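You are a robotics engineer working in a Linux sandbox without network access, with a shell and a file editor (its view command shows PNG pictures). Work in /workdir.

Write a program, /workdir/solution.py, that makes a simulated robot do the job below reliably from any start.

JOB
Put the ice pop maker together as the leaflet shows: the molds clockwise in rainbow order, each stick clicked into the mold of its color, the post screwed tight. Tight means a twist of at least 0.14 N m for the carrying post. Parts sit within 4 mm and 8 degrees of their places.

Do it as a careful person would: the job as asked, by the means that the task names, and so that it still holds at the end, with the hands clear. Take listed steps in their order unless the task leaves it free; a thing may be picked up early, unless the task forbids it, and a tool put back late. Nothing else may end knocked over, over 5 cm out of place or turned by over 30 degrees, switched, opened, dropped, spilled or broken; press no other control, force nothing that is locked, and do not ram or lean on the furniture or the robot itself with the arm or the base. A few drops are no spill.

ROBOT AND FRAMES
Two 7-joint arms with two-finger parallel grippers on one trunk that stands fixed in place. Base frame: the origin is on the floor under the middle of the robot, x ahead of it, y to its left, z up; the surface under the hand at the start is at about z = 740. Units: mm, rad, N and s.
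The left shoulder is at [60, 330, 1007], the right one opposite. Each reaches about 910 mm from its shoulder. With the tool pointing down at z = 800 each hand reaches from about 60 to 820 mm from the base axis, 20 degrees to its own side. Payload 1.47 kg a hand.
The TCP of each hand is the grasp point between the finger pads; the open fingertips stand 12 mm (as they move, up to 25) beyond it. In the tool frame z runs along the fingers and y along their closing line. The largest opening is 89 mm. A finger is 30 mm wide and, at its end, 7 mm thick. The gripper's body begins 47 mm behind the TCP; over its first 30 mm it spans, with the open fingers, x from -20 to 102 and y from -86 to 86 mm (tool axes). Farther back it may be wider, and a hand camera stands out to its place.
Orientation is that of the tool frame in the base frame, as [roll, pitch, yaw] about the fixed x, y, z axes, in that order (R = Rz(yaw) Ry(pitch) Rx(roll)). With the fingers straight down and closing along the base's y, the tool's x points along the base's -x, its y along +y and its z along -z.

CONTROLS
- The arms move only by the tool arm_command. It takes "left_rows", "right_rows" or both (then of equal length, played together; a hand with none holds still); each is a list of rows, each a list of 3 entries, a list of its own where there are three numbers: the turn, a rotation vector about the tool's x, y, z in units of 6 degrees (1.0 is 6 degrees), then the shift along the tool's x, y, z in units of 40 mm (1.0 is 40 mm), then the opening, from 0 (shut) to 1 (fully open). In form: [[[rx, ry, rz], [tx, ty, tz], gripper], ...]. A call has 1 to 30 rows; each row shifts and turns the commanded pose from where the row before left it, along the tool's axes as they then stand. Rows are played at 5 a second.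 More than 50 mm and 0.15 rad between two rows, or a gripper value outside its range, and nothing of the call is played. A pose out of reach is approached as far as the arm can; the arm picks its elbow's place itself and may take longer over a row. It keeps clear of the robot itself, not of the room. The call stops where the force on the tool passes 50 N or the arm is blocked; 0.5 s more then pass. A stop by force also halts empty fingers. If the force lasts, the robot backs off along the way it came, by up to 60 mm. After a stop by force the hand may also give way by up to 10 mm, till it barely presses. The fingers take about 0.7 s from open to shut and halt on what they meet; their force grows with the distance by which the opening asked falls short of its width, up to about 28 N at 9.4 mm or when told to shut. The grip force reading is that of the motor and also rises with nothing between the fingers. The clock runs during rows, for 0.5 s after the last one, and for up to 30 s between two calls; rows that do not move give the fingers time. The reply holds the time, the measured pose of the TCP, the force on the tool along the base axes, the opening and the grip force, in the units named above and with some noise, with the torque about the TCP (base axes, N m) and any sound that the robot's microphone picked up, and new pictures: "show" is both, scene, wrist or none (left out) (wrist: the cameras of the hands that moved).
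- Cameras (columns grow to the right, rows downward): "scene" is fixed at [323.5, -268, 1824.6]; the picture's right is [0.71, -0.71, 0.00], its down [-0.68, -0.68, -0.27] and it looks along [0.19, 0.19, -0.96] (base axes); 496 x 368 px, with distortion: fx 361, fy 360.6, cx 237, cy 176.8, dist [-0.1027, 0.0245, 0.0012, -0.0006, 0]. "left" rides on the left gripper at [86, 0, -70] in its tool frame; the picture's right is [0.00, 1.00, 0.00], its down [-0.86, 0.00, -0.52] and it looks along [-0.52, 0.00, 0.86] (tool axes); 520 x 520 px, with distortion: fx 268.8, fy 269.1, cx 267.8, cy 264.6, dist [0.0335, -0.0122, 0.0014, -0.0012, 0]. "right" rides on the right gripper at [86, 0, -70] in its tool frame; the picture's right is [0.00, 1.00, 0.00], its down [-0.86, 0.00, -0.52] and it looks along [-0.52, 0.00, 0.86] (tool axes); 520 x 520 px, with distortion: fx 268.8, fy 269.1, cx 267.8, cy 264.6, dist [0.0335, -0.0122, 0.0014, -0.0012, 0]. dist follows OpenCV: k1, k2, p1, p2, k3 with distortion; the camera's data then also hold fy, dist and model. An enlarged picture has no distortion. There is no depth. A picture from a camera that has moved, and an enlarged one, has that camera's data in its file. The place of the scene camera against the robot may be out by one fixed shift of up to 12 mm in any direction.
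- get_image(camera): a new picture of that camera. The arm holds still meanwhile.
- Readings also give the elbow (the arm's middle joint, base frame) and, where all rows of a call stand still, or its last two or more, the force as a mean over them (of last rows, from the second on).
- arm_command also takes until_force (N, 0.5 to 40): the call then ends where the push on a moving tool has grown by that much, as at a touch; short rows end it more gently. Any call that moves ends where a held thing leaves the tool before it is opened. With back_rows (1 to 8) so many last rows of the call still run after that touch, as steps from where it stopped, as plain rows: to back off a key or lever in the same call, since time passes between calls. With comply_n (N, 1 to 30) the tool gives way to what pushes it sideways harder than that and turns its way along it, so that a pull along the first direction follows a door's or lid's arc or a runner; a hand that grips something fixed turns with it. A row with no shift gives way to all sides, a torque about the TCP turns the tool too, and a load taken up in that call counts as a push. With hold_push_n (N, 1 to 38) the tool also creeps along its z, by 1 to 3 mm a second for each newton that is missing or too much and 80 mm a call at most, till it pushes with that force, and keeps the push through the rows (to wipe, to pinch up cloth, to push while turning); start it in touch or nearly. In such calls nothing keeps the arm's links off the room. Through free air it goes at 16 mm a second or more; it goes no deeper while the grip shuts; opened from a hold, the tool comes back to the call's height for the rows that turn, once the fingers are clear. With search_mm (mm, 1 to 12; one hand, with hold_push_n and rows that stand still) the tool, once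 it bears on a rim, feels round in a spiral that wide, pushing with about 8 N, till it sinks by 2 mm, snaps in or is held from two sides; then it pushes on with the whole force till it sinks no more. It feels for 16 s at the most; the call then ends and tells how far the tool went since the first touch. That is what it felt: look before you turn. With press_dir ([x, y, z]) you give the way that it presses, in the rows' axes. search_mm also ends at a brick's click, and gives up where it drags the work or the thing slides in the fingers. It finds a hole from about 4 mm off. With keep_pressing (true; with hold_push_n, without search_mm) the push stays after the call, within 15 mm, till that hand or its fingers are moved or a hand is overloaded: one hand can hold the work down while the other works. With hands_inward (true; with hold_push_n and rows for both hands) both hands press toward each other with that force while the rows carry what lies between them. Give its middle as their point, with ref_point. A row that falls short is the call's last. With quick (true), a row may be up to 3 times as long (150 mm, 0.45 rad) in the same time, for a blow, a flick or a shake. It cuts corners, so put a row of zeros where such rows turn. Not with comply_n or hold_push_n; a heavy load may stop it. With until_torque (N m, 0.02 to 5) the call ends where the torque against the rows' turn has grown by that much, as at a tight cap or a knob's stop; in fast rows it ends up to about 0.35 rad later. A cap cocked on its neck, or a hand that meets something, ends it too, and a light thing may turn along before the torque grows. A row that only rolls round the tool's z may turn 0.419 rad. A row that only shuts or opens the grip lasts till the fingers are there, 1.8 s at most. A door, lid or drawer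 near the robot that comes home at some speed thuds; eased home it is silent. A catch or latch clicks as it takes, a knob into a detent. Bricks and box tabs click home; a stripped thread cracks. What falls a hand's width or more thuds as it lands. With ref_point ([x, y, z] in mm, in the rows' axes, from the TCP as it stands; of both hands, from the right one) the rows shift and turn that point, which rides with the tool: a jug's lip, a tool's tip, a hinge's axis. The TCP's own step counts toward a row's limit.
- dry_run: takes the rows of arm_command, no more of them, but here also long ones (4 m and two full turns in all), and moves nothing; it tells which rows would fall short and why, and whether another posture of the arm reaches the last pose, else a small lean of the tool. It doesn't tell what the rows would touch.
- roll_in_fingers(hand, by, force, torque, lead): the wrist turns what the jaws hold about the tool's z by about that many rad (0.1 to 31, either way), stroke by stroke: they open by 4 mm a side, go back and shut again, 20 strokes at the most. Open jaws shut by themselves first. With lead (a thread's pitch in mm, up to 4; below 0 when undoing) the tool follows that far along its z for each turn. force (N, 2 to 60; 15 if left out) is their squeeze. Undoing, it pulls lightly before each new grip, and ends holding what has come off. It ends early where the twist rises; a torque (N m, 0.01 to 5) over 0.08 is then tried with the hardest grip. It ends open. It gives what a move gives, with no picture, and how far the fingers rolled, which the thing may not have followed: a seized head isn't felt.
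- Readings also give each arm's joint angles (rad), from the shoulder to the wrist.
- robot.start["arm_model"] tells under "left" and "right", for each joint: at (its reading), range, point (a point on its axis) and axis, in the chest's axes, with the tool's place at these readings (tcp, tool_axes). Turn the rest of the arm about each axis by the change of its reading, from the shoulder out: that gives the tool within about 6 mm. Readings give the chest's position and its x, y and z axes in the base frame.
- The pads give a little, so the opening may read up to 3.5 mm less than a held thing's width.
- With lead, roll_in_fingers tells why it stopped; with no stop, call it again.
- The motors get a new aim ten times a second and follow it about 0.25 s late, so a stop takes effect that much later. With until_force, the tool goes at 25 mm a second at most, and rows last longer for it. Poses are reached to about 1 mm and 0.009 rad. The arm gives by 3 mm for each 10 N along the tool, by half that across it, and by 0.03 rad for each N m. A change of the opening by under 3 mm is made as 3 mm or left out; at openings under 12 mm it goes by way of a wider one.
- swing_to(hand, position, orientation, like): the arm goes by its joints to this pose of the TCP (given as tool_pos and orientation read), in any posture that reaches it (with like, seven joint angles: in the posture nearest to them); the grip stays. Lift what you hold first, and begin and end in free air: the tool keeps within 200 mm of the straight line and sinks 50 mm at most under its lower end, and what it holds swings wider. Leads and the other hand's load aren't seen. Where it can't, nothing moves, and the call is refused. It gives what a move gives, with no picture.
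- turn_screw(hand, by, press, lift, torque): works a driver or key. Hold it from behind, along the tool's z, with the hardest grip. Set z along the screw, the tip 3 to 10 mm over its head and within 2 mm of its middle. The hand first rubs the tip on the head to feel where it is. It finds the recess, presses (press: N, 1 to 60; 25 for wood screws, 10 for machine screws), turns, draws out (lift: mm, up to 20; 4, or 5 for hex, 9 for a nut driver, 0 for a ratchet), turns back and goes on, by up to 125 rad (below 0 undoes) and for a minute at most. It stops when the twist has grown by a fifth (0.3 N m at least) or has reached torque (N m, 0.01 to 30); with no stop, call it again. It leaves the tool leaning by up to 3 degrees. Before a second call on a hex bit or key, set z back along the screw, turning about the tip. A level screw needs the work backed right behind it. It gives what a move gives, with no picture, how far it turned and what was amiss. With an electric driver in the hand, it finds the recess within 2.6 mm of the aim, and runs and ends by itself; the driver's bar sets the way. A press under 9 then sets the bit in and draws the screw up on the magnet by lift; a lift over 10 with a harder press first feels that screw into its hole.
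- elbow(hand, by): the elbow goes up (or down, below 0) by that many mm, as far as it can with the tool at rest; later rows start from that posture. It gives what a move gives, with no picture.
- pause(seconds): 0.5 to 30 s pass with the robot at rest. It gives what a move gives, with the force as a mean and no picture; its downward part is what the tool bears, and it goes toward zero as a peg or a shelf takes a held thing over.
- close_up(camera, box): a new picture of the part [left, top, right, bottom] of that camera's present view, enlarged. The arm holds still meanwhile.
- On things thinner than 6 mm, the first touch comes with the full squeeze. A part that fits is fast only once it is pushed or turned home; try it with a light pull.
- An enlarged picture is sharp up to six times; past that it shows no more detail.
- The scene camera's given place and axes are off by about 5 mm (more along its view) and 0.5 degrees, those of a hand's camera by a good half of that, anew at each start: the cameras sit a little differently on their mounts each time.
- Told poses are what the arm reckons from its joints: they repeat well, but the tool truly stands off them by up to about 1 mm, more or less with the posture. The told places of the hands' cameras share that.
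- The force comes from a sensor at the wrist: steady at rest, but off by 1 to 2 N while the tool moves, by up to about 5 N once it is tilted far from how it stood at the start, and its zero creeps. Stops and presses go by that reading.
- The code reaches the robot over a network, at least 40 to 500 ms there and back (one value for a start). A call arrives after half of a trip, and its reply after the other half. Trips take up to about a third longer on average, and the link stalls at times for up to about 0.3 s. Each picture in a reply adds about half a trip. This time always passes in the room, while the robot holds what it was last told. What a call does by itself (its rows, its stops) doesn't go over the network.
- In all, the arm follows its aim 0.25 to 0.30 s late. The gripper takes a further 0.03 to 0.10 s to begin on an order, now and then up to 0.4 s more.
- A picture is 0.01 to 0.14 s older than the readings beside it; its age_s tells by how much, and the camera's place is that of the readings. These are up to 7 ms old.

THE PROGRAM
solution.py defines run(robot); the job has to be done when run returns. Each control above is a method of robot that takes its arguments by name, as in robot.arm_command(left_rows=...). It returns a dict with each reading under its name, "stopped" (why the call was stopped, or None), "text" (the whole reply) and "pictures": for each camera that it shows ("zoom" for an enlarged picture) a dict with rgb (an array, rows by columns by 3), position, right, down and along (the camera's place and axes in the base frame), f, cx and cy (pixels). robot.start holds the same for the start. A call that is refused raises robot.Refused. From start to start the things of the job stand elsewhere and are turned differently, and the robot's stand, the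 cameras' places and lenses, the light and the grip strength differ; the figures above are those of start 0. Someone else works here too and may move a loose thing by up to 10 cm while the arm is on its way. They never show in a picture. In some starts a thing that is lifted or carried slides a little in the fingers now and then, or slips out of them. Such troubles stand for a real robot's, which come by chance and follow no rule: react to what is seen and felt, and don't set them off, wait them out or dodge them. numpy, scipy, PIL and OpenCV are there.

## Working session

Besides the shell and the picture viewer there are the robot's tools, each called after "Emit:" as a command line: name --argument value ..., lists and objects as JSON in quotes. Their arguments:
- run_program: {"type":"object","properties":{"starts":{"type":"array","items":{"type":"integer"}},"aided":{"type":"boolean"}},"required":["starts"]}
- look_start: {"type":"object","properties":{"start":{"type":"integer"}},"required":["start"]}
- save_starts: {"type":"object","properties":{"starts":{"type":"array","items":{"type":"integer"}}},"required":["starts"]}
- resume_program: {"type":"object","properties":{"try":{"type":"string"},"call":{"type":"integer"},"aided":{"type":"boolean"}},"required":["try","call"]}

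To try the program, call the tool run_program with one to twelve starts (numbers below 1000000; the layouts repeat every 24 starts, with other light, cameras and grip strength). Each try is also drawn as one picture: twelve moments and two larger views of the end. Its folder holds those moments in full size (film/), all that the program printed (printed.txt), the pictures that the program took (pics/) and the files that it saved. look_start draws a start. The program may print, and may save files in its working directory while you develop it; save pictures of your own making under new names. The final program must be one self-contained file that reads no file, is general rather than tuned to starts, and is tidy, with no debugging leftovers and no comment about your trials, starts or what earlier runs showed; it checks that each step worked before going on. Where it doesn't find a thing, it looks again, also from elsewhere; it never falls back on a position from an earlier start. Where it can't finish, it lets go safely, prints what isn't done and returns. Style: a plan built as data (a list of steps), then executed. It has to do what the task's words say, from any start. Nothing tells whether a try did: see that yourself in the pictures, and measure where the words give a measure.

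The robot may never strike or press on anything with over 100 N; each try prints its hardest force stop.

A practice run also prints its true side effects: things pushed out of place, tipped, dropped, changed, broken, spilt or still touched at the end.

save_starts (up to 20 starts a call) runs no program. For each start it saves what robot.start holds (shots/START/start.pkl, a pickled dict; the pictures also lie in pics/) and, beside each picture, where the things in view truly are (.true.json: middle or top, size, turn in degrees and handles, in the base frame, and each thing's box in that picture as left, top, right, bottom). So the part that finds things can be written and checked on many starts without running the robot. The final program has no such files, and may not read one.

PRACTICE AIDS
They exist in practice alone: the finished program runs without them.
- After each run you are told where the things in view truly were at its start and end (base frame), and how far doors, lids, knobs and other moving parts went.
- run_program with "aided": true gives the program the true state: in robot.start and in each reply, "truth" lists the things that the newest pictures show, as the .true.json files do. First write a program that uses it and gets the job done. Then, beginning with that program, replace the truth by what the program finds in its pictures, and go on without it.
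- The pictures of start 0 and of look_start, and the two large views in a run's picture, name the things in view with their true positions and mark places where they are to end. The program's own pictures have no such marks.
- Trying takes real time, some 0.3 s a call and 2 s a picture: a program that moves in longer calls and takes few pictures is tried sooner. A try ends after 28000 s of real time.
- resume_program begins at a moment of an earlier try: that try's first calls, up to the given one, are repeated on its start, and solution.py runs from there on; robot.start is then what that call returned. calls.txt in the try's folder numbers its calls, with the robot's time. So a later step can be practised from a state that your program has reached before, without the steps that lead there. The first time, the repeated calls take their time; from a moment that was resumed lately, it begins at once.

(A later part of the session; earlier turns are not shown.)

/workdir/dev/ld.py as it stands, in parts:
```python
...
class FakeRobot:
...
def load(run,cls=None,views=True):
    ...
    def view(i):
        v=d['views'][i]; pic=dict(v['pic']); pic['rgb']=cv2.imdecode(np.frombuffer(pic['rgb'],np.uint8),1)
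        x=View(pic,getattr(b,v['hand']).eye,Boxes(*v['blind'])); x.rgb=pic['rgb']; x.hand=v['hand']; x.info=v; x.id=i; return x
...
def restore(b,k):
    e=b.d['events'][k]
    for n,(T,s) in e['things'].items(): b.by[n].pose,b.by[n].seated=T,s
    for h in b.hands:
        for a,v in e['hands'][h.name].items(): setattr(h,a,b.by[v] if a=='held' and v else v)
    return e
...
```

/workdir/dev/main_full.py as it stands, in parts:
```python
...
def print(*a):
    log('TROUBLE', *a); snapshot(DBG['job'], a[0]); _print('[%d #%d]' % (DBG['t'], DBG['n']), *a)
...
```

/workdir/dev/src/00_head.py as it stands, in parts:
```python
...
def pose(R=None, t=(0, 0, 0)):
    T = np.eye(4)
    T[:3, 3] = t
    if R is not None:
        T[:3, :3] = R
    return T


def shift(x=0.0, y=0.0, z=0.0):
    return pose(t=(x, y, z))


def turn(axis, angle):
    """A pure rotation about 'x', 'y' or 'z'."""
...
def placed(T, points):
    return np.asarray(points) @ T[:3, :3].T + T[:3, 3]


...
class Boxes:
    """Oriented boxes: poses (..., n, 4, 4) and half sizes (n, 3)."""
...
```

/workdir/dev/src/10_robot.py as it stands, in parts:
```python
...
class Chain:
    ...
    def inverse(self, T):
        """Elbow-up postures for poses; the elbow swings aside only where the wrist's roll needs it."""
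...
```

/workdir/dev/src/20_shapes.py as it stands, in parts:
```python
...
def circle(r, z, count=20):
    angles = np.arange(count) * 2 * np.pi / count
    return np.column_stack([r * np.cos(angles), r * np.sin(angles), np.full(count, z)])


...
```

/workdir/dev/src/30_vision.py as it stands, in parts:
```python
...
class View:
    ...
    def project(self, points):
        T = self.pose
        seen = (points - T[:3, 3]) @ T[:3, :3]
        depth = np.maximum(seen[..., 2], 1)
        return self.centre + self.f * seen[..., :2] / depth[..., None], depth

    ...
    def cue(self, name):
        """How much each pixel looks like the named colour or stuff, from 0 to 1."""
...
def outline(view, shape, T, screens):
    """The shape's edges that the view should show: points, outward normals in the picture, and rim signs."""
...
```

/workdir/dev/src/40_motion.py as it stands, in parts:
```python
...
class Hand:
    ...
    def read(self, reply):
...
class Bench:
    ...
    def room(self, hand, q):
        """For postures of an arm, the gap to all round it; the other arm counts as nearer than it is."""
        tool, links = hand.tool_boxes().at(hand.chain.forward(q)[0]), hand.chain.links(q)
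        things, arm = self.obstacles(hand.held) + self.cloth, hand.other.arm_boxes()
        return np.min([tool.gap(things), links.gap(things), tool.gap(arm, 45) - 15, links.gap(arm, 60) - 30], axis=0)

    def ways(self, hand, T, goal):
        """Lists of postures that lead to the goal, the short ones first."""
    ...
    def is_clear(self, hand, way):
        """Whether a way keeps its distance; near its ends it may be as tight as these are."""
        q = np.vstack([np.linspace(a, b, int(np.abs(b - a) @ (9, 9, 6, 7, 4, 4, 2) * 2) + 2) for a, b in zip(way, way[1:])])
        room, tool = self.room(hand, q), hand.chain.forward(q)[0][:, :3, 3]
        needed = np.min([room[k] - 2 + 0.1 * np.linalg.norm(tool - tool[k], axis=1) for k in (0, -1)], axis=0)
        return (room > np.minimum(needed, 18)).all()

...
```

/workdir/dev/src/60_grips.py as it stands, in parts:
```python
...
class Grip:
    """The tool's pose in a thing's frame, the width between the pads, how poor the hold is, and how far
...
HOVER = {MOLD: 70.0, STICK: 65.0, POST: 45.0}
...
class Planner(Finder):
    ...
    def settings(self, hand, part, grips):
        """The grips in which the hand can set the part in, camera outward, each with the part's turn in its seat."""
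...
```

Emit:
run_program --starts '[0,1,2,3,5,23]' --aided true

```text
start 0: the program ran to its end; ended at 2897 s after 1496 calls; force stops 0; side effects: none; picture: runs/012_start0/film.png
truly, at the start (base frame, mm): ice pop stand middle [557.0, -66.0, 757.0], turned 28.0 degrees; red mold middle [623.0, 294.0, 789.0], turned 47.0 degrees; orange mold middle [711.0, 93.0, 789.0], turned 97.0 degrees; yellow mold middle [553.0, 309.0, 789.0], turned -15.0 degrees; green mold middle [653.0, 122.0, 789.0], turned -142.0 degrees; blue mold middle [585.0, 228.0, 789.0], turned 159.0 degrees; red stick middle [521.0, -337.0, 757.0], turned -141.0 degrees; orange stick middle [755.0, -439.0, 760.0], turned 125.0 degrees; yellow stick middle [555.0, -419.0, 765.0], turned -144.0 degrees; green stick middle [738.0, -337.0, 765.0], turned -25.0 degrees; blue stick middle [653.0, -431.0, 765.0], turned -140.0 degrees; carrying post middle [753.0, 199.0, 759.0], turned 18.0 degrees; stick board middle [643.0, -328.0, 774.0], turned -93.0 degrees; mold board middle [638.0, 207.0, 750.0], turned -90.0 degrees
truly, at the end (base frame, mm): ice pop stand middle [549.0, 6.0, 757.0], turned 68.0 degrees; red mold middle [606.0, 21.0, 788.0], turned 105.0 degrees; orange mold middle [582.0, -44.0, 788.0], turned -148.0 degrees; yellow mold middle [427.0, -344.0, 754.0], turned 147.0 degrees; green mold middle [494.0, 28.0, 788.0], turned 68.0 degrees; blue mold middle [388.0, -216.0, 752.0], turned 29.0 degrees; red stick middle [606.0, 21.0, 823.0], turned 104.0 degrees; orange stick middle [582.0, -44.0, 823.0], turned -148.0 degrees; yellow stick middle [408.0, -373.0, 756.0], turned 147.0 degrees; green stick middle [494.0, 28.0, 823.0], turned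 -112.0 degrees; blue stick middle [653.0, -431.0, 765.0], turned -140.0 degrees; carrying post middle [362.0, 298.0, 754.0], turned -156.0 degrees; mold board middle [639.0, 211.0, 750.0], turned -91.0 degrees
slid in the fingers
[2866 #1478] screw the post tight: there is no clear way for the right hand
[2896 #1496] getting the hands free: there is no clear way for the right hand
[2896 #1496] screw the post tight: there is no clear way for the right hand
[2896 #1496] put the red mold in its pocket: there is no clear way for the right hand
[2896 #1496] put the red mold in its pocket: there is no clear way for the right hand
[2896 #1496] put the red mold in its pocket: there is no clear way for the right hand
[2896 #1496] put the yellow mold in its pocket: there is no clear way for the right hand
[2896 #1496] put the yellow mold in its pocket: there is no clear way for the right hand
[2896 #1496] put the yellow mold in its pocket: there is no clear way for the right hand
[2896 #1496] put the green mold in its pocket: there is no clear way for the right hand
[2896 #1496] put the green mold in its pocket: there is no clear way for the right hand
[2896 #1496] put the green mold in its pocket: there is no clear way for the right hand
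[2896 #1496] put the blue mold in its pocket: there is no clear way for the right hand
[2896 #1496] put the blue mold in its pocket: there is no clear way for the right hand
[2896 #1496] put the blue mold in its pocket: there is no clear way for the right hand
[2896 #1496] click the yellow stick into its mold: the mold for the yellow stick is not in its place
[2896 #1496] click the yellow stick into its mold: the mold for the yellow stick is not in its place
[2896 #1496] click the yellow stick into its mold: the mold for the yellow stick is not in its place
[2896 #1496] click the blue stick into its mold: the mold for the blue stick is not in its place
[2896 #1496] click the blue stick into its mold: the mold for the blue stick is not in its place
[2896 #1496] click the blue stick into its mold: the mold for the blue stick is not in its place
[2896 #1496] look the work over: there is no clear way for the right hand
[2896 #1496] look the work over: there is no clear way for the right hand
[2896 #1496] look the work over: there is no clear way for the right hand
[2896 #1496] not done: screw the post tight
[2896 #1496] not done: put the red mold in its pocket
[2896 #1496] not done: put the yellow mold in its pocket
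[2896 #1496] not done: put the green mold in its pocket
[2896 #1496] not done: put the blue mold in its pocket
[2896 #1496] not done: click the yellow stick into its mold
[2896 #1496] not done: click the blue stick into its mold

start 1: the program ran to its end; ended at 2331 s after 1481 calls; force stops 1, the hardest at 50 N; side effects: none; picture: runs/012_start1/film.png
truly, at the start (base frame, mm): ice pop stand middle [575.0, -75.0, 757.0], turned 70.0 degrees; red mold middle [575.0, 388.0, 752.0], turned -1.0 degrees; orange mold middle [553.0, 270.0, 789.0], turned 5.0 degrees; yellow mold middle [614.0, 311.0, 789.0], turned -121.0 degrees; green mold middle [699.0, 141.0, 789.0], turned -2.0 degrees; blue mold middle [480.0, 210.0, 752.0], turned -124.0 degrees; red stick middle [496.0, -399.0, 757.0], turned -45.0 degrees; orange stick middle [654.0, -436.0, 765.0], turned -151.0 degrees; yellow stick middle [514.0, -328.0, 757.0], turned 102.0 degrees; green stick middle [635.0, -274.0, 765.0], turned -8.0 degrees; blue stick middle [523.0, -245.0, 765.0], turned -147.0 degrees; carrying post middle [750.0, 338.0, 754.0], turned -135.0 degrees; stick board middle [641.0, -329.0, 774.0], turned -89.0 degrees; mold board middle [631.0, 201.0, 750.0], turned -88.0 degrees
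truly, at the end (base frame, mm): ice pop stand middle [531.0, -31.0, 757.0], turned 70.0 degrees; red mold middle [396.0, -239.0, 754.0], turned -90.0 degrees; orange mold middle [564.0, -81.0, 788.0], turned -146.0 degrees; yellow mold middle [496.0, -78.0, 788.0], turned -38.0 degrees; green mold middle [476.0, -12.0, 788.0], turned -110.0 degrees; blue mold middle [442.0, 159.0, 752.0], turned -90.0 degrees; red stick middle [361.0, -239.0, 756.0], turned 90.0 degrees; orange stick middle [564.0, -81.0, 823.0], turned 34.0 degrees; yellow stick middle [496.0, -78.0, 823.0], turned -38.0 degrees; green stick middle [412.0, -384.0, 760.0], turned 134.0 degrees; blue stick middle [522.0, -245.0, 765.0], turned -147.0 degrees; carrying post middle [531.0, -31.0, 834.0], turned 162.0 degrees; stick board middle [641.0, -329.0, 774.0], turned -89.0 degrees; mold board middle [631.0, 201.0, 750.0], turned -88.0 degrees
r way for the right hand
[2103 #1366] click the red stick into its mold: the mold for the red stick is not in its place
[2103 #1366] click the red stick into its mold: the mold for the red stick is not in its place
[2103 #1366] getting the hands free: there is no clear way for the right hand
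[2103 #1366] getting the hands free: there is no clear way for the right hand
[2103 #1366] getting the hands free: there is no clear way for the right hand
[2103 #1366] click the red stick into its mold: the mold for the red stick is not in its place
[2103 #1366] getting the hands free: there is no clear way for the right hand
[2103 #1366] getting the hands free: there is no clear way for the right hand
[2103 #1366] getting the hands free: there is no clear way for the right hand
[2103 #1366] click the yellow stick into its mold: the mold for the yellow stick is not in its place
[2103 #1366] click the yellow stick into its mold: the mold for the yellow stick is not in its place
[2103 #1366] getting the hands free: there is no clear way for the right hand
[2103 #1366] getting the hands free: there is no clear way for the right hand
[2103 #1366] getting the hands free: there is no clear way for the right hand
[2103 #1366] click the yellow stick into its mold: the mold for the yellow stick is not in its place
[2103 #1366] getting the hands free: there is no clear way for the right hand
[2103 #1366] getting the hands free: there is no clear way for the right hand
[2103 #1366] getting the hands free: there is no clear way for the right hand
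[2163 #1390] click the green stick into its mold: the right hand touched something on its way
[2185 #1403] click the green stick into its mold: the green stick has been moved
[2300 #1466] click the green stick into its mold: the green stick caught on its mold
[2322 #1474] click the blue stick into its mold: the mold for the blue stick is not in its place
[2322 #1474] click the blue stick into its mold: the mold for the blue stick is not in its place
[2322 #1474] click the blue stick into its mold: the mold for the blue stick is not in its place
[2330 #1481] not done: put the red mold in its pocket
[2330 #1481] not done: put the yellow mold in its pocket
[2330 #1481] not done: put the blue mold in its pocket
[2330 #1481] not done: click the red stick into its mold
[2330 #1481] not done: click the yellow stick into its mold
[2330 #1481] not done: click the green stick into its mold
[2330 #1481] not done: click the blue stick into its mold

start 2: the program ran to its end; ended at 2393 s after 1367 calls; force stops 0; side effects: none; picture: runs/012_start2/film.png
truly, at the start (base frame, mm): ice pop stand middle [613.0, -42.0, 757.0], turned -90.0 degrees; red mold middle [602.0, 175.0, 789.0], turned -37.0 degrees; orange mold middle [481.0, 22.0, 780.0], turned 19.0 degrees; yellow mold middle [619.0, 383.0, 752.0], turned -174.0 degrees; green mold middle [636.0, 231.0, 789.0], turned -1.0 degrees; blue mold middle [487.0, 203.0, 752.0], turned 106.0 degrees; red stick middle [508.0, -381.0, 761.0], turned 39.0 degrees; orange stick middle [635.0, -267.0, 765.0], turned -36.0 degrees; yellow stick middle [506.0, -289.0, 757.0], turned -53.0 degrees; green stick middle [702.0, -167.0, 757.0], turned -164.0 degrees; blue stick middle [764.0, -343.0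, 757.0], turned 2.0 degrees; carrying post middle [712.0, 230.0, 763.0], turned -103.0 degrees; mold board middle [638.0, 207.0, 750.0], turned -90.0 degrees; stick board middle [635.0, -297.0, 774.0], turned -90.0 degrees
truly, at the end (base frame, mm): ice pop stand middle [451.0, -86.0, 757.0], turned -69.0 degrees; red mold middle [506.0, -65.0, 788.0], turned -70.0 degrees; orange mold middle [489.0, -132.0, 788.0], turned -141.0 degrees; yellow mold middle [419.0, -136.0, 788.0], turned -33.0 degrees; green mold middle [394.0, -69.0, 788.0], turned 75.0 degrees; blue mold middle [377.0, -289.0, 752.0], turned 30.0 degrees; red stick middle [506.0, -65.0, 823.0], turned 111.0 degrees; orange stick middle [489.0, -132.0, 823.0], turned 38.0 degrees; yellow stick middle [419.0, -136.0, 823.0], turned -33.0 degrees; green stick middle [394.0, -69.0, 823.0], turned -105.0 degrees; blue stick middle [764.0, -343.0, 757.0], turned 2.0 degrees; carrying post middle [451.0, -86.0, 834.0], turned -99.0 degrees; stick board middle [633.0, -297.0, 774.0], turned -90.0 degrees; mold board middle [638.0, 207.0, 750.0], turned -90.0 degrees
ange stick into its mold: the mold for the orange stick is not in its place
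[1212 #668] click the green stick into its mold: the mold for the green stick is not in its place
[1218 #669] click the green stick into its mold: the mold for the green stick is not in its place
[1218 #669] click the green stick into its mold: the mold for the green stick is not in its place
[1218 #669] click the blue stick into its mold: the mold for the blue stick is not in its place
[1218 #669] click the blue stick into its mold: the mold for the blue stick is not in its place
[1218 #669] click the blue stick into its mold: the mold for the blue stick is not in its place
[1280 #703] put the orange mold in its pocket: the orange mold cannot be brought over its seat
[1352 #761] put the orange mold in its pocket: the orange mold cannot be brought over its seat
[1568 #882] put the blue mold in its pocket: the blue mold caught on its pocket
[1588 #892] put the blue mold in its pocket: the blue mold caught on its pocket
[1677 #936] put the blue mold in its pocket: the blue mold caught on its pocket
[1794 #1007] click the orange stick into its mold: the orange stick has slid in the fingers
[1801 #1011] click the orange stick into its mold: there is no clear way for the right hand
[2034 #1164] click the blue stick into its mold: the mold for the blue stick is not in its place
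[2037 #1166] click the blue stick into its mold: the mold for the blue stick is not in its place
[2037 #1166] click the blue stick into its mold: the mold for the blue stick is not in its place
[2080 #1199] put the red mold in its pocket: the red mold is not seen clearly
[2125 #1230] put the red mold in its pocket: there is no way to take the red mold
[2189 #1264] put the red mold in its pocket: the red mold is not to be seen
[2250 #1298] put the blue mold in its pocket: the blue mold caught on its pocket
[2270 #1308] put the blue mold in its pocket: the blue mold caught on its pocket
[2365 #1352] put the blue mold in its pocket: the blue mold caught on its pocket
[2383 #1360] click the blue stick into its mold: the mold for the blue stick is not in its place
[2383 #1360] click the blue stick into its mold: the mold for the blue stick is not in its place
[2383 #1360] click the blue stick into its mold: the mold for the blue stick is not in its place
[2393 #1367] not done: put the red mold in its pocket
[2393 #1367] not done: put the blue mold in its pocket
[2393 #1367] not done: click the blue stick into its mold

start 3: the program ran to its end; ended at 376 s after 142 calls; force stops 0; side effects: pop mold red is still touched; picture: runs/012_start3/film.png
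truly, at the start (base frame, mm): ice pop stand middle [506.0, 5.0, 757.0], turned 87.0 degrees; red mold middle [442.0, 187.0, 752.0], turned -81.0 degrees; orange mold middle [676.0, 141.0, 789.0], turned 114.0 degrees; yellow mold middle [503.0, 333.0, 789.0], turned 168.0 degrees; green mold middle [622.0, 192.0, 789.0], turned -77.0 degrees; blue mold middle [674.0, 316.0, 789.0], turned 25.0 degrees; red stick middle [483.0, -332.0, 766.0], turned -152.0 degrees; orange stick middle [572.0, -343.0, 765.0], turned 174.0 degrees; yellow stick middle [479.0, -211.0, 757.0], turned -57.0 degrees; green stick middle [620.0, -204.0, 801.0], turned -99.0 degrees; blue stick middle [691.0, -313.0, 763.0], turned 159.0 degrees; carrying post middle [549.0, 175.0, 760.0], turned 178.0 degrees; stick board middle [587.0, -260.0, 774.0], turned -99.0 degrees; mold board middle [588.0, 257.0, 750.0], turned -90.0 degrees
truly, at the end (base frame, mm): ice pop stand middle [506.0, 7.0, 757.0], turned 87.0 degrees; red mold middle [557.0, 40.0, 860.0], turned 123.0 degrees; orange mold middle [676.0, 141.0, 789.0], turned 114.0 degrees; yellow mold middle [503.0, 333.0, 789.0], turned 168.0 degrees; green mold middle [622.0, 192.0, 789.0], turned -77.0 degrees; blue mold middle [674.0, 316.0, 789.0], turned 25.0 degrees; red stick middle [483.0, -332.0, 766.0], turned -152.0 degrees; orange stick middle [572.0, -343.0, 765.0], turned 174.0 degrees; yellow stick middle [479.0, -211.0, 757.0], turned -57.0 degrees; green stick middle [620.0, -204.0, 801.0], turned -99.0 degrees; blue stick middle [691.0, -313.0, 763.0], turned 159.0 degrees; carrying post middle [506.0, 7.0, 834.0], turned -94.0 degrees; mold board middle [588.0, 257.0, 750.0], turned -90.0 degrees; ice pop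 leaflet middle [847.0, 0.0, 873.0], turned -94.0 degrees; stick board middle [587.0, -260.0, 774.0], turned -99.0 degrees
 the mold for the blue stick is not in its place
[375 #142] getting the hands free: there is no clear way for the right hand
[375 #142] getting the hands free: there is no clear way for the right hand
[375 #142] getting the hands free: there is no clear way for the right hand
[375 #142] click the blue stick into its mold: the mold for the blue stick is not in its place
[375 #142] getting the hands free: there is no clear way for the right hand
[375 #142] getting the hands free: there is no clear way for the right hand
[375 #142] getting the hands free: there is no clear way for the right hand
[375 #142] look the work over: there is no clear way for the right hand
[375 #142] look the work over: there is no clear way for the right hand
[375 #142] getting the hands free: there is no clear way for the right hand
[375 #142] getting the hands free: there is no clear way for the right hand
[375 #142] getting the hands free: there is no clear way for the right hand
[375 #142] look the work over: there is no clear way for the right hand
[375 #142] getting the hands free: there is no clear way for the right hand
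[375 #142] getting the hands free: there is no clear way for the right hand
[375 #142] getting the hands free: there is no clear way for the right hand
[375 #142] take the hands away: there is no clear way for the right hand
[375 #142] take the hands away: there is no clear way for the right hand
[375 #142] getting the hands free: there is no clear way for the right hand
[375 #142] getting the hands free: there is no clear way for the right hand
[375 #142] getting the hands free: there is no clear way for the right hand
[375 #142] take the hands away: there is no clear way for the right hand
[375 #142] getting the hands free: there is no clear way for the right hand
[375 #142] getting the hands free: there is no clear way for the right hand
[375 #142] getting the hands free: there is no clear way for the right hand
[375 #142] not done: put the red mold in its pocket
[375 #142] not done: put the orange mold in its pocket
[375 #142] not done: put the yellow mold in its pocket
[375 #142] not done: put the green mold in its pocket
[375 #142] not done: put the blue mold in its pocket
[375 #142] not done: click the red stick into its mold
[375 #142] not done: click the orange stick into its mold
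[375 #142] not done: click the yellow stick into its mold
[375 #142] not done: click the green stick into its mold
[375 #142] not done: click the blue stick into its mold

start 5: the program ran to its end; ended at 748 s after 397 calls; force stops 0; side effects: pop mold blue is still touched; picture: runs/012_start5/film.png
truly, at the start (base frame, mm): ice pop stand middle [652.0, 63.0, 757.0], turned -95.0 degrees; red mold middle [638.0, 307.0, 789.0], turned 119.0 degrees; orange mold middle [686.0, 202.0, 789.0], turned 109.0 degrees; yellow mold middle [716.0, 388.0, 789.0], turned -169.0 degrees; green mold middle [640.0, 496.0, 752.0], turned 3.0 degrees; blue mold middle [818.0, 153.0, 752.0], turned -136.0 degrees; red stick middle [565.0, -208.0, 758.0], turned 57.0 degrees; orange stick middle [689.0, -102.0, 765.0], turned -31.0 degrees; yellow stick middle [638.0, -203.0, 803.0], turned -90.0 degrees; green stick middle [659.0, -345.0, 762.0], turned -73.0 degrees; blue stick middle [779.0, -228.0, 765.0], turned 0.0 degrees; carrying post middle [839.0, 399.0, 754.0], turned 4.0 degrees; stick board middle [688.0, -203.0, 774.0], turned -90.0 degrees; mold board middle [693.0, 307.0, 750.0], turned -89.0 degrees
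truly, at the end (base frame, mm): ice pop stand middle [531.0, 46.0, 757.0], turned -95.0 degrees; red mold middle [591.0, 41.0, 788.0], turned -95.0 degrees; orange mold middle [545.0, -12.0, 788.0], turned 13.0 degrees; yellow mold middle [480.0, 16.0, 788.0], turned -59.0 degrees; green mold middle [416.0, 268.0, 752.0], turned -27.0 degrees; blue mold middle [558.0, 108.0, 874.0], turned -24.0 degrees; red stick middle [565.0, -208.0, 758.0], turned 57.0 degrees; orange stick middle [689.0, -102.0, 765.0], turned -31.0 degrees; yellow stick middle [638.0, -203.0, 803.0], turned -90.0 degrees; green stick middle [659.0, -345.0, 762.0], turned -73.0 degrees; blue stick middle [779.0, -228.0, 765.0], turned 0.0 degrees; carrying post middle [531.0, 46.0, 834.0], turned 121.0 degrees; mold board middle [693.0, 307.0, 750.0], turned -89.0 degrees; stick board middle [688.0, -203.0, 774.0], turned -90.0 degrees; ice pop leaflet middle [968.0, 20.0, 873.0], turned -87.0 degrees
y for the right hand
[748 #397] click the blue stick into its mold: the mold for the blue stick is not in its place
[748 #397] click the blue stick into its mold: the mold for the blue stick is not in its place
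[748 #397] getting the hands free: there is no clear way for the right hand
[748 #397] getting the hands free: there is no clear way for the right hand
[748 #397] getting the hands free: there is no clear way for the right hand
[748 #397] click the blue stick into its mold: the mold for the blue stick is not in its place
[748 #397] getting the hands free: there is no clear way for the right hand
[748 #397] getting the hands free: there is no clear way for the right hand
[748 #397] getting the hands free: there is no clear way for the right hand
[748 #397] look the work over: there is no clear way for the right hand
[748 #397] look the work over: there is no clear way for the right hand
[748 #397] getting the hands free: there is no clear way for the right hand
[748 #397] getting the hands free: there is no clear way for the right hand
[748 #397] getting the hands free: there is no clear way for the right hand
[748 #397] look the work over: there is no clear way for the right hand
[748 #397] getting the hands free: there is no clear way for the right hand
[748 #397] getting the hands free: there is no clear way for the right hand
[748 #397] getting the hands free: there is no clear way for the right hand
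[748 #397] take the hands away: there is no clear way for the right hand
[748 #397] take the hands away: there is no clear way for the right hand
[748 #397] getting the hands free: there is no clear way for the right hand
[748 #397] getting the hands free: there is no clear way for the right hand
[748 #397] getting the hands free: there is no clear way for the right hand
[748 #397] take the hands away: there is no clear way for the right hand
[748 #397] getting the hands free: there is no clear way for the right hand
[748 #397] getting the hands free: there is no clear way for the right hand
[748 #397] getting the hands free: there is no clear way for the right hand
[748 #397] not done: put the green mold in its pocket
[748 #397] not done: put the blue mold in its pocket
[748 #397] not done: click the red stick into its mold
[748 #397] not done: click the orange stick into its mold
[748 #397] not done: click the yellow stick into its mold
[748 #397] not done: click the green stick into its mold
[748 #397] not done: click the blue stick into its mold

start 23: the program ran to its end; ended at 1872 s after 1015 calls; force stops 0; side effects: pop mold blue on the floor; picture: runs/012_start23/film.png
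truly, at the start (base frame, mm): ice pop stand middle [696.0, -43.0, 757.0], turned -9.0 degrees; red mold middle [680.0, 208.0, 789.0], turned -134.0 degrees; orange mold middle [523.0, 156.0, 752.0], turned -111.0 degrees; yellow mold middle [823.0, 225.0, 752.0], turned -87.0 degrees; green mold middle [732.0, 282.0, 789.0], turned -142.0 degrees; blue mold middle [592.0, 197.0, 789.0], turned 82.0 degrees; red stick middle [565.0, -405.0, 757.0], turned -51.0 degrees; orange stick middle [791.0, -223.0, 765.0], turned -27.0 degrees; yellow stick middle [564.0, -328.0, 765.0], turned 166.0 degrees; green stick middle [588.0, -221.0, 765.0], turned 154.0 degrees; blue stick middle [681.0, -423.0, 765.0], turned -97.0 degrees; carrying post middle [667.0, 361.0, 758.0], turned 85.0 degrees; stick board middle [688.0, -303.0, 774.0], turned -90.0 degrees
truly, at the end (base frame, mm): ice pop stand middle [512.0, -44.0, 757.0], turned -9.0 degrees; red mold middle [571.0, -34.0, 788.0], turned 100.0 degrees; orange mold middle [539.0, -97.0, 788.0], turned 27.0 degrees; yellow mold middle [470.0, -86.0, 788.0], turned -45.0 degrees; green mold middle [358.0, -178.0, 754.0], turned -149.0 degrees; red stick middle [571.0, -34.0, 823.0], turned 101.0 degrees; orange stick middle [539.0, -97.0, 823.0], turned 28.0 degrees; yellow stick middle [470.0, -86.0, 823.0], turned -46.0 degrees; green stick middle [375.0, -208.0, 756.0], turned 31.0 degrees; blue stick middle [681.0, -423.0, 765.0], turned -97.0 degrees; carrying post middle [512.0, -44.0, 834.0], turned 153.0 degrees; stick board middle [688.0, -303.0, 774.0], turned -90.0 degrees; mold board middle [672.0, 233.0, 750.0], turned -79.0 degrees
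stick into its mold: the left hand touched something on its way
[1577 #854] click the green stick into its mold: the green stick cannot be brought over its seat
[1624 #884] click the green stick into its mold: the green stick is not seen clearly
[1627 #885] click the blue stick into its mold: the mold for the blue stick is not in its place
[1627 #885] click the blue stick into its mold: the mold for the blue stick is not in its place
[1627 #885] click the blue stick into its mold: the mold for the blue stick is not in its place
[1642 #896] put the yellow mold in its pocket: there is no way to take the yellow mold
[1655 #903] put the yellow mold in its pocket: there is no way to take the yellow mold
[1672 #912] put the yellow mold in its pocket: there is no way to take the yellow mold
[1716 #935] put the green mold in its pocket: the green mold has been moved
[1730 #943] put the green mold in its pocket: there is no way to take the green mold
[1758 #956] put the green mold in its pocket: the green mold has been moved
[1788 #974] put the blue mold in its pocket: the blue mold is not to be seen
[1823 #991] put the blue mold in its pocket: the blue mold is not to be seen
[1856 #1008] put the blue mold in its pocket: the blue mold is not to be seen
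[1861 #1009] click the yellow stick into its mold: the mold for the yellow stick is not in its place
[1861 #1009] click the yellow stick into its mold: the mold for the yellow stick is not in its place
[1861 #1009] click the yellow stick into its mold: the mold for the yellow stick is not in its place
[1861 #1009] click the green stick into its mold: the mold for the green stick is not in its place
[1861 #1009] click the green stick into its mold: the mold for the green stick is not in its place
[1861 #1009] click the green stick into its mold: the mold for the green stick is not in its place
[1861 #1009] click the blue stick into its mold: the mold for the blue stick is not in its place
[1861 #1009] click the blue stick into its mold: the mold for the blue stick is not in its place
[1861 #1009] click the blue stick into its mold: the mold for the blue stick is not in its place
[1871 #1015] not done: put the yellow mold in its pocket
[1871 #1015] not done: put the green mold in its pocket
[1871 #1015] not done: put the blue mold in its pocket
[1871 #1015] not done: click the yellow stick into its mold
[1871 #1015] not done: click the green stick into its mold
[1871 #1015] not done: click the blue stick into its mold
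```

```bash
cd /workdir; for s in 0 1 2 3 5 23; do echo "== $s"; grep -n "TROUBLE\|PUT DOWN\|REFUSED" runs/012_start$s/log.txt | grep -v "is not in its place" | awk '!seen[substr($0,index($0,"]"))]++' | head -9 | cut -c1-140; done
```

```text
== 0
10:[ 135 #46] TROUBLE screw the post tight: the left hand missed the stand
21:[ 208 #82] TROUBLE screw the post tight: the right arm was stopped: stopped (right hand): the held thing left the tool; the commanded pos
27:[ 252 #106] REFUSED swing_to it found no way there; nothing moved
32:[ 300 #127] TROUBLE screw the post tight: the stand has been moved
33:[ 305 #128] PUT DOWN post
50:[ 389 #172] TROUBLE put the orange mold in its pocket: the left arm was stopped: stopped (left hand): the held thing left the tool; the c
97:[ 608 #284] TROUBLE put the blue mold in its pocket: the blue mold caught on its pocket
121:[ 712 #343] TROUBLE put the blue mold in its pocket: the blue mold cannot be brought over its seat
122:[ 720 #345] PUT DOWN blue mold
== 1
33:[ 349 #132] REFUSED swing_to it found no way there; nothing moved
42:[ 385 #159] TROUBLE put the red mold in its pocket: the red mold cannot be brought over its seat
53:[ 409 #173] TROUBLE put the orange mold in its pocket: there is no clear way for the right hand
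100:[ 590 #281] TROUBLE put the blue mold in its pocket: the blue mold caught on its pocket
140:[ 656 #369] TROUBLE put the blue mold in its pocket: the blue mold cannot be brought over its seat
141:[ 660 #371] PUT DOWN blue mold
212:[1005 #580] TROUBLE click the green stick into its mold: the left hand missed the green stick
217:[1025 #591] TROUBLE click the green stick into its mold: the green stick is not seen in the right hand
218:[1034 #593] PUT DOWN green stick
== 2
43:[ 390 #147] TROUBLE put the orange mold in its pocket: the orange mold cannot be brought over its seat
48:[ 417 #165] REFUSED swing_to it found no way there; nothing moved
101:[ 547 #278] PUT DOWN orange mold
116:[ 620 #319] TROUBLE put the orange mold in its pocket: the orange mold caught on its pocket
142:[ 742 #385] TROUBLE put the green mold in its pocket: the green mold caught on its pocket
166:[ 801 #445] TROUBLE put the green mold in its pocket: the green mold cannot be brought over its seat
167:[ 804 #447] PUT DOWN green mold
187:[ 926 #511] TROUBLE put the blue mold in its pocket: there is no way to take the blue mold
204:[1007 #555] TROUBLE put the blue mold in its pocket: the blue mold caught on its pocket
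== 3
32:[ 349 #127] TROUBLE put the red mold in its pocket: the red mold cannot be brought over its seat
35:[ 356 #132] REFUSED swing_to it found no way there; nothing moved
41:[ 372 #139] TROUBLE put the red mold in its pocket: the red mold caught on its pocket
42:[ 376 #142] PUT DOWN red mold
43:[ 376 #142] TROUBLE getting the hands free: there is no clear way for the right hand
48:[ 376 #142] TROUBLE put the red mold in its pocket: there is no clear way for the right hand
55:[ 376 #142] TROUBLE put the orange mold in its pocket: there is no clear way for the right hand
70:[ 376 #142] TROUBLE put the yellow mold in its pocket: there is no clear way for the right hand
85:[ 376 #142] TROUBLE put the green mold in its pocket: there is no clear way for the right hand
== 5
74:[ 512 #218] TROUBLE put the green mold in its pocket: the green mold caught on its pocket
77:[ 519 #225] REFUSED swing_to it found no way there; nothing moved
114:[ 578 #306] TROUBLE put the green mold in its pocket: the green mold cannot be brought over its seat
115:[ 581 #308] PUT DOWN green mold
144:[ 746 #396] TROUBLE put the blue mold in its pocket: the blue mold caught on its pocket
145:[ 748 #397] TROUBLE put the blue mold in its pocket: there is no clear way for the right hand
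146:[ 748 #397] PUT DOWN blue mold
147:[ 748 #397] TROUBLE getting the hands free: there is no clear way for the right hand
159:[ 748 #397] TROUBLE click the red stick into its mold: there is no clear way for the right hand
== 23
33:[ 379 #130] TROUBLE put the red mold in its pocket: the left arm was stopped: stopped (left hand): the held thing left the tool; the comm
52:[ 489 #190] TROUBLE put the orange mold in its pocket: the left hand touched something on its way
58:[ 528 #212] REFUSED swing_to it found no way there; nothing moved
115:[ 728 #333] TROUBLE put the blue mold in its pocket: the blue mold caught on its pocket
125:[ 758 #347] PUT DOWN blue mold
161:[ 934 #445] TROUBLE click the red stick into its mold: the left arm was stopped: stopped (left hand): the held thing left the tool; the 
263:[1367 #698] TROUBLE getting the hands free: the left arm was stopped: stopped (left hand): the held thing left the tool; the commanded p
265:[1397 #716] TROUBLE put the blue mold in its pocket: the blue mold is not to be seen
277:[1474 #756] TROUBLE click the green stick into its mold: the left hand touched something on its way
```

```bash
cd /workdir; sed -n 1,46p runs/012_start3/log.txt | cut -c1-200
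```

```text
[  35 #19] find_stand ['0.68 [507.1   6.8]']
[  51 #27] find_stand ['0.65 [506.5   6.9]']
[  72 #36] find_stand ['0.85 [506.4   6. ]']
[  72 #36] find_table (np.float64(996.0), np.float64(-592.0))
[  72 #36] find_boards ['0.73 [ 587.4 -260. ]', '0.48 [588.9 258.4]']
[  72 #36] find_leaflet ['0.60 [752.4   6.4]']
[  72 #36] survey post [ 1.4  0.7 -1.4] tilt 85/85; red mold [1.5 1.3 0.1] tilt 88/88; orange mold [ 1.4  0.7 -1.2] tilt 0/0; yellow mold [ 0.2  0.9 -1.3] tilt 0/0; green mold [ 0.9  0.6 -1.2] tilt 0/
[ 104 #38] stand True [16] [ 0.  -0.1 -0. ] [ 0. -0. -0.] err [0.4 0.8 0.2] tilt 0/0
[ 109 #42] located post err [ 1.1  1.4 -0.6] tilt 86/85 ['17:0.69', '18:0.58']
[ 109 #42] pick post left w14 play7 cost3.1 z0 lean90 tilt 11
[ 121 #49] grip left [20] gap 14.0 score  0.69 moved [ 0.2  0.8 -0.5] [-1.8  0.2  0. ] err [0.7 0.3 1.1] tilt 84/85
[ 121 #49] pass left w32 play6 cost0.3 z60 lean0 [584.8  19.3 849.3]
[ 133 #55] grip left [21, 22] gap 14.0 score  0.56 moved [-0.2 -0.8 -1.1] [ 0.8  0.1 -0. ] err [ 0.4  0.5 -0.7] tilt 51/50
[ 145 #63] grip right [23, 24] gap 31.1 score  0.64 moved [-0.2 -1.2 -0.7] [-0.7  0.   0.1] err [ 1.2  0.8 -1.8] tilt 50/50
[ 155 #67] stand True [25] [-0.1  0.2  0. ] [ 0. -0.  0.] err [0.5 1.  0.2] tilt 0/0
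[ 155 #67] hold left w50 play7 cost1.3 z27 lean36 [ 0.6 -0.  -0.8]
[ 169 #74] grip right [27] gap 31.1 score  0.62 moved [-0.6 -0.2 -0.1] [-0.4  0.4 -0. ] err [ 0.3 -0.3 -3.3] tilt 1/0
[ 169 #74] stand True [27] [-0.6  0.3 -0.1] [-0.   0.  -0.3] err [ 0.4  0.3 -0. ] tilt 0/0
[ 171 #76] grip right [28] gap 31.1 score  0.66 moved [ 0.1 -0.3 -0.1] [ 0.1 -0.2  0. ] err [ 0.2 -0.6 -2.7] tilt 0/1
[ 171 #76] stand True [28] [-0.5  0.1 -0.1] [-0.   0.   0.1] err [ 0.   0.8 -0.1] tilt 0/0
[ 175 #78] stopped arm_command stopped in row 10 (right hand): touch
[ 175 #78] lowered 3.5 [-0.2 -0.4  0.2]
[ 295 #95] stopped roll_in_fingers the twist at the wrist rose to the torque asked for
[ 305 #101] stand True [29] [1.  0.4 0. ] [ 0.  -0.   0.1] err [ 1.   0.4 -0.5] tilt 0/0
[ 305 #101] seat post True [29] 0.86 [ 0.1 -0.2  0.3] [-0.1 -0.2 -0. ] err [ 1.4  0.1 -0.5] tilt 0/0
[ 311 #105] located red mold err [ 1.1  0.7 -0.2] tilt 88/88 ['30:0.89', '31:0.65']
[ 311 #105] pick red mold left w43 play7 cost1.2 z-8 lean90 tilt 2
[ 325 #112] grip left [33] gap 43.8 score  0.76 moved [-0.1  0.1  0.2] [-0.1  0.1  0.1] err [ 0.6  1.  -0. ] tilt 88/88
[ 325 #112] pass left w46 play6 cost0.7 z29 lean11 [ 429.9 -119.1  865.2]
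[ 334 #118] grip left [34, 35] gap 43.8 score  0.66 moved [-0.1 -0.6 -0.5] [ 0.6 -0.1 -0. ] err [ 0.9  1.1 -1.2] tilt 60/60
[ 346 #126] grip right [36, 37] gap 45.5 score  0.83 moved [-0.1 -0.4  0.4] [-0.2  0.  -0.1] err [ 0.5 -0.1 -1.4] tilt 60/60
[ 349 #127] TROUBLE put the red mold in its pocket: the red mold cannot be brought over its seat
[ 356 #130] stand True [38] [ 0.3 -0.2  0. ] [ 0.  -0.  -0.1] err [ 1.   0.  -0.5] tilt 0/0
[ 356 #131] grip right [39] gap 45.5 score  0.83 moved [-0.1 -0.6 -0.6] [-0.2 -0.1 -0.1] err [ 0.9 -0.5 -1.6] tilt 12/12
[ 356 #132] REFUSED swing_to it found no way there; nothing moved
[ 362 #135] grip right [40] gap 45.5 score  0.80 moved [0.1 0.7 0.2] [ 0.3 -0.3  0. ] err [ 0.5 -0.1 -2.1] tilt 1/0
[ 362 #135] stand True [40] [-0.6 -0.1 -0. ] [-0.  -0.  -0.4] err [ 0.6  0.5 -0.5] tilt 0/0
[ 364 #137] grip right [41] gap 45.5 score  0.78 moved [ 0.7  0.2 -0.1] [-0.2 -0.8 -0.1] err [-0.6 -0.3 -2.1] tilt 1/0
[ 364 #137] stand True [41] [-0.4 -0.2 -0. ] [-0. -0. -0.] err [ 0.1  0.7 -0.5] tilt 0/0
[ 372 #139] lowered 10.7 [ 0.1 -0.7 -0.5]
[ 372 #139] TROUBLE put the red mold in its pocket: the red mold caught on its pocket
[ 376 #142] PUT DOWN red mold
[ 376 #142] TROUBLE getting the hands free: there is no clear way for the right hand
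[ 376 #142] PUT DOWN red mold
[ 376 #142] TROUBLE getting the hands free: there is no clear way for the right hand
[ 376 #142] PUT DOWN red mold
```

```bash
cd /workdir; cat > dev/t6.py <<'E'
exec(open('dev/ld.py').read())
np.set_printoptions(precision=2)
for run in ('012_start3','012_start5','012_start1','012_start2','012_start0','012_start23'):
    b=load(run); n=0
    for k,e in enumerate(b.d['events']):
        if 'caught on its pocket' in e['why'] or 'cannot be brought' in e['why']:
            restore(b,k); h=[h for h in b.hands if h.held][0]; p=h.held
            print(run[4:],k,e['call'],e['why'].split(': ')[1],h.name,h.pose[:3,3].round(),h.joints,'other',h.other.pose[:3,3].round())
            if 'cannot' in e['why']:
                for g,spin in b.settings(h,p,[Grip(h.grip,h.width)]):
                    T=shift(z=HOVER[p.shape])@b.stand.pose@p.seat@turn('z',spin)@h.grip; q=h.chain.inverse(T)[0][0]
                    W=b.ways(h,T,q); print('     goal',q,'room',b.room(h,np.array([h.joints,q])),len(W),sum(b.is_clear(h,w) for w in W))
            n+=1
            if n>2: break
E
python3 dev/t6.py; sed -n 137,141p runs/012_start3/calls.txt
```

```text
start3 0 127 the red mold cannot be brought over its seat right [ 430. -155.  884.] [-0.24  0.17  0.13  2.46  1.3   1.33  0.52] other [ 380.  300. 1060.]
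     goal [0.63 0.79 0.   1.06 0.01 1.49 0.04] room [30.   26.38] 53 0
start3 1 139 the red mold caught on its pocket right [557.  40. 840.] [ 0.03  1.32  1.44  1.09 -1.19  1.76  0.53] other [472.  43. 970.]
start5 0 218 the green mold caught on its pocket right [486.  87. 862.] [ 0.69  0.52  0.08  1.64  0.02  0.97 -1.69] other [ 380.  300. 1060.]
start5 1 306 the green mold cannot be brought over its seat right [ 380. -300. 1139.] [ 0.13 -0.49 -0.02  2.01 -0.01  1.62 -1.74] other [495.  82. 971.]
     goal [ 0.77  0.47  0.    1.58  0.01  1.09 -1.66] room [  30.   -102.88] 61 37
start5 2 352 the green mold caught on its pocket left [485.  86. 862.] [ 0.87  0.25 -0.37  2.06  0.11  0.91  2.86] other [ 381. -300. 1060.]
start1 0 159 the red mold cannot be brought over its seat right [430. -16. 903.] [ 0.41 -0.01  0.16  2.36  0.82  0.64  1.51] other [ 380.  301. 1060.]
     goal [0.51 0.76 0.   1.11 0.07 1.48 0.22] room [30.   26.31] 53 0
start1 3 281 the blue mold caught on its pocket right [531.  32. 864.] [ 0.58  0.48  0.06  1.71  0.07  0.91 -0.94] other [ 380.  300. 1060.]
start1 4 369 the blue mold cannot be brought over its seat right [ 280. -309. 1229.] [ 0.1  -0.66 -0.    1.83 -0.    1.98 -0.94] other [493.   4. 968.]
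     goal [ 0.63  0.43  0.    1.64  0.07  1.02 -0.94] room [  30.   -102.64] 61 37
start2 0 147 the orange mold cannot be brought over its seat left [481.  21. 898.] [ 0.64  0.29  0.01  1.85 -0.05  1.07 -0.55] other [ 380. -301. 1060.]
     goal [ 0.82  0.83  0.    0.99  0.    1.41 -0.08] room [30. 15.] 45 0
start2 1 276 the orange mold cannot be brought over its seat left [ 280.  309. 1230.] [ 0.09 -0.67  0.    1.83  0.    1.98 -0.08] other [415. -51. 971.]
     goal [ 0.82  0.69  0.    1.23  0.01  1.3  -0.08] room [  30.   -128.89] 61 53
start2 2 319 the orange mold caught on its pocket right [ 489. -133.  862.] [ 0.3   0.14  0.16  2.2  -0.13  0.79  1.45] other [ 380.  300. 1060.]
start0 4 284 the blue mold caught on its pocket left [532. -22. 857.] [ 0.69  0.49 -0.02  1.7  -0.11  0.93  1.54] other [ 380. -300. 1060.]
start0 5 343 the blue mold cannot be brought over its seat left [ 281.  309. 1230.] [ 0.05 -0.66  0.02  1.83  0.01  1.98  1.48] other [ 488. -114.  971.]
     goal [ 0.66  0.44  0.    1.66 -0.08  1.03  1.5 ] room [ 30.   -44.71] 61 21
start0 6 385 the blue mold caught on its pocket right [533. -21. 856.] [ 0.54  0.38  0.04  1.89  0.    0.78 -0.21] other [ 380.  300. 1060.]
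start23 2 333 the blue mold caught on its pocket left [522.  18. 858.] [ 0.62  0.39 -0.04  1.86  0.08  0.87  1.95] other [ 380. -300. 1060.]
start23 3 343 the blue mold caught on its pocket left [521.  19. 858.] [ 0.6   0.38 -0.02  1.88  0.07  0.85  1.96] other [475. -79. 971.]
start23 4 387 the blue mold caught on its pocket right [520.  17. 861.] [ 0.59  0.41  0.04  1.84  0.08  0.81 -0.85] other [ 380.  300. 1060.]
137 369.0 s arm_command
138 371.9 s arm_command
139 372.8 s arm_command
140 374.4 s arm_command
141 375.9 s swing_to
```

```bash
cd /workdir; sed -n 64,74p runs/012_start5/log.txt | cut -c1-170; echo; sed -n 90,97p runs/012_start0/log.txt | cut -c1-170; echo;  sed -n 108,115p runs/012_start23/log.txt | cut -c1-170; cat runs/012_start*/log.txt | grep lowered | awk '{print $(NF-3), $(NF-4)}' | head -0; grep -h "lowered" runs/012_start*/log.txt | sed 's/.*lowered //' | cut -d' ' -f1 | tr '\n' ' '
```

```text
[ 476 #197] grip left [56] gap 43.3 score  0.71 moved [-0.1  0.9  1.7] [-0.3 -0.3  0. ] err [-0.2 -0.9 -0.2] tilt 88/88
[ 476 #197] pass left w46 play6 cost1.6 z34 lean0 [ 430.  -122.3  861.2]
[ 488 #203] grip left [57, 58] gap 43.3 score  0.64 moved [ 0.2  0.2 -0.3] [0.5 0.4 0.1] err [-1.1 -0.   0.2] tilt 45/45
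[ 500 #211] grip right [59, 60] gap 45.6 score  0.71 moved [-0.1 -1.   0.1] [-0.2 -0.1  0.3] err [-1.1 -1.6 -0.7] tilt 45/45
[ 508 #215] grip right [61] gap 45.6 score  0.71 moved [ 0.7  5.5 -3.1] [ 3.3 -0.7 -0.5] err [ 3.  -2.5 -2.4] tilt 3/0
[ 508 #215] stand True [61] [-0.2  0.4  0. ] [ 0.  -0.   0.4] err [0.1 0.6 0.4] tilt 0/0
[ 510 #217] grip right [62] gap 45.6 score  0.73 moved [-0.3  0.6 -0. ] [0.  0.3 0. ] err [ 3.5 -3.  -3.2] tilt 0/3
[ 510 #217] stand True [62] [0.1 0.1 0. ] [ 0.   0.  -0.1] err [0.2 0.5 0.4] tilt 0/0
[ 512 #218] stopped arm_command stopped in row 7 (right hand): touch
[ 512 #218] lowered 22.7 [ 0.  -0.1 -0.4]
[ 512 #218] TROUBLE put the green mold in its pocket: the green mold caught on its pocket

[ 598 #279] grip left [91] gap 45.6 score  0.61 moved [ 0.  -1.2 -0.7] [-0.3  0.2 -0.2] err [-0.   0.3 -0.5] tilt 0/0
[ 601 #281] grip left [92] gap 45.6 score  0.59 moved [-0.2 -6.3 -1.4] [-5.4  0.3  0. ] err [-4.7 -4.  -2. ] tilt 5/0
[ 601 #281] stand True [92] [ 0.5  0.1 -0. ] [ 0.  -0.   0.1] err [ 0.2 -0.1  0.3] tilt 0/0
[ 604 #283] grip left [93] gap 45.6 score  0.61 moved [-0.3  1.   0. ] [ 0.8  0.3 -0.2] err [-4.8 -3.7 -2.6] tilt 1/6
[ 604 #283] stand True [93] [-0.1 -0.1  0. ] [ 0. -0. -0.] err [0.2 0.1 0.3] tilt 0/0
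[ 608 #284] stopped arm_command stopped in row 7 (left hand): touch
[ 608 #284] lowered 23.4 [ 0.3 -0.4  0.1]
[ 608 #284] TROUBLE put the blue mold in its pocket: the blue mold caught on its pocket

[ 719 #328] grip left [92] gap 45.6 score  0.67 moved [-0.6  0.9 -1.6] [-0.2  0.5  0.2] err [-0.8 -0.3 -0.8] tilt 1/0
[ 723 #330] grip left [93] gap 45.6 score  0.61 moved [ 0.3  3.6 -1.8] [ 1.7 -0.5 -0.1] err [-0.6 -4.7 -3. ] tilt 2/1
[ 723 #330] stand True [93] [ 0.4 -0.4  0. ] [ 0. -0.  0.] err [ 0.2  0.4 -0.2] tilt 0/0
[ 725 #332] grip left [94] gap 45.6 score  0.64 moved [0.5 1.  0.1] [ 0.5 -0.6 -0.4] err [-0.9 -4.7 -3.1] tilt 1/2
[ 725 #332] stand True [94] [-0.   0.1  0. ] [ 0. -0. -0.] err [ 0.2  0.4 -0.2] tilt 0/0
[ 728 #333] stopped arm_command stopped in row 8 (left hand): touch
[ 728 #333] lowered 23.4 [ 0.4 -0.1  0.6]
[ 728 #333] TROUBLE put the blue mold in its pocket: the blue mold caught on its pocket
-1.0 -0.9 -0.5 0.1 23.4 20.1 3.9 6.0 0.5 1.0 0.7 23.0 22.5 7.9 2.5 -0.2 -0.8 -1.3 22.1 18.5 3.5 1.1 4.2 4.8 25.3 26.2 22.7 5.2 25.4 5.3 5.4 -1.0 23.8 -0.8 23.4 22.1 19.8 3.7 3.0 -0.7 -1.3 24.0 23.6 22.9 -0.2 0.4 23.4 23.3 22.6 4.7 -0.9 0.2 -0.4 -1.6 23.4 23.1 20.3 0.2 0.7 1.9 0.5 22.0 3.5 10.7 5.3 -0.6 -1.8 -0.9 22.7 22.5 18.9 
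```

```bash
cd /workdir; cat >> dev/ld.py <<'E'
def tile(ims,out='v/x.png',cols=3):
    while len(ims)%min(cols,len(ims)): ims.append(ims[0]*0)
    c=min(cols,len(ims)); cv2.imwrite(out,np.vstack([np.hstack(ims[k:k+c]) for k in range(0,len(ims),c)])[...,::-1])
def zoomed(v,t,T,size=400,cue=False,screens=Boxes(),pad=25,more=()):
    px=v.project(placed(T,t.shape.points))[0]; c=(px.min(0)+px.max(0))/2; s=size/(np.ptp(px,axis=0).max()+2*pad)
    M=np.array([[s,0,size/2-s*c[0]],[0,s,size/2-s*c[1]]])
    src=np.dstack([v.cue(t.cue)*255]*3) if cue else v.smooth*(1.0 if v.smooth.mean()>90 else 1.4)
    im=cv2.warpAffine(src.clip(0,255).astype(np.uint8),M,(size,size),flags=cv2.INTER_CUBIC)
    for U,col in [(T,(255,0,255))]+[(U,(0,255,255)) for U in more]:
        for p in v.project(outline(v,t.shape,U,screens)[0])[0]: cv2.circle(im,tuple(np.round(M@np.r_[p,1]).astype(int).tolist()),1,col,-1)
    cv2.putText(im,str(v.id),(4,16),0,0.55,(255,255,255),2); return im
E
cat > dev/t6.py <<'E'
exec(open('dev/ld.py').read())
ims=[[],[]]
for run,i,n in (('012_start5',61,'green mold'),('012_start0',92,'blue mold'),('012_start23',93,'blue mold')):
    b=load(run); v=b.view(i); t=b.by[n]; T=v.info['things'][n]
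    ims[0].append(zoomed(v,t,T)); ims[1].append(zoomed(v,t,T,cue=True))
tile(ims[0]+ims[1])
E
python3 dev/t6.py
```

```text
(no output)
```

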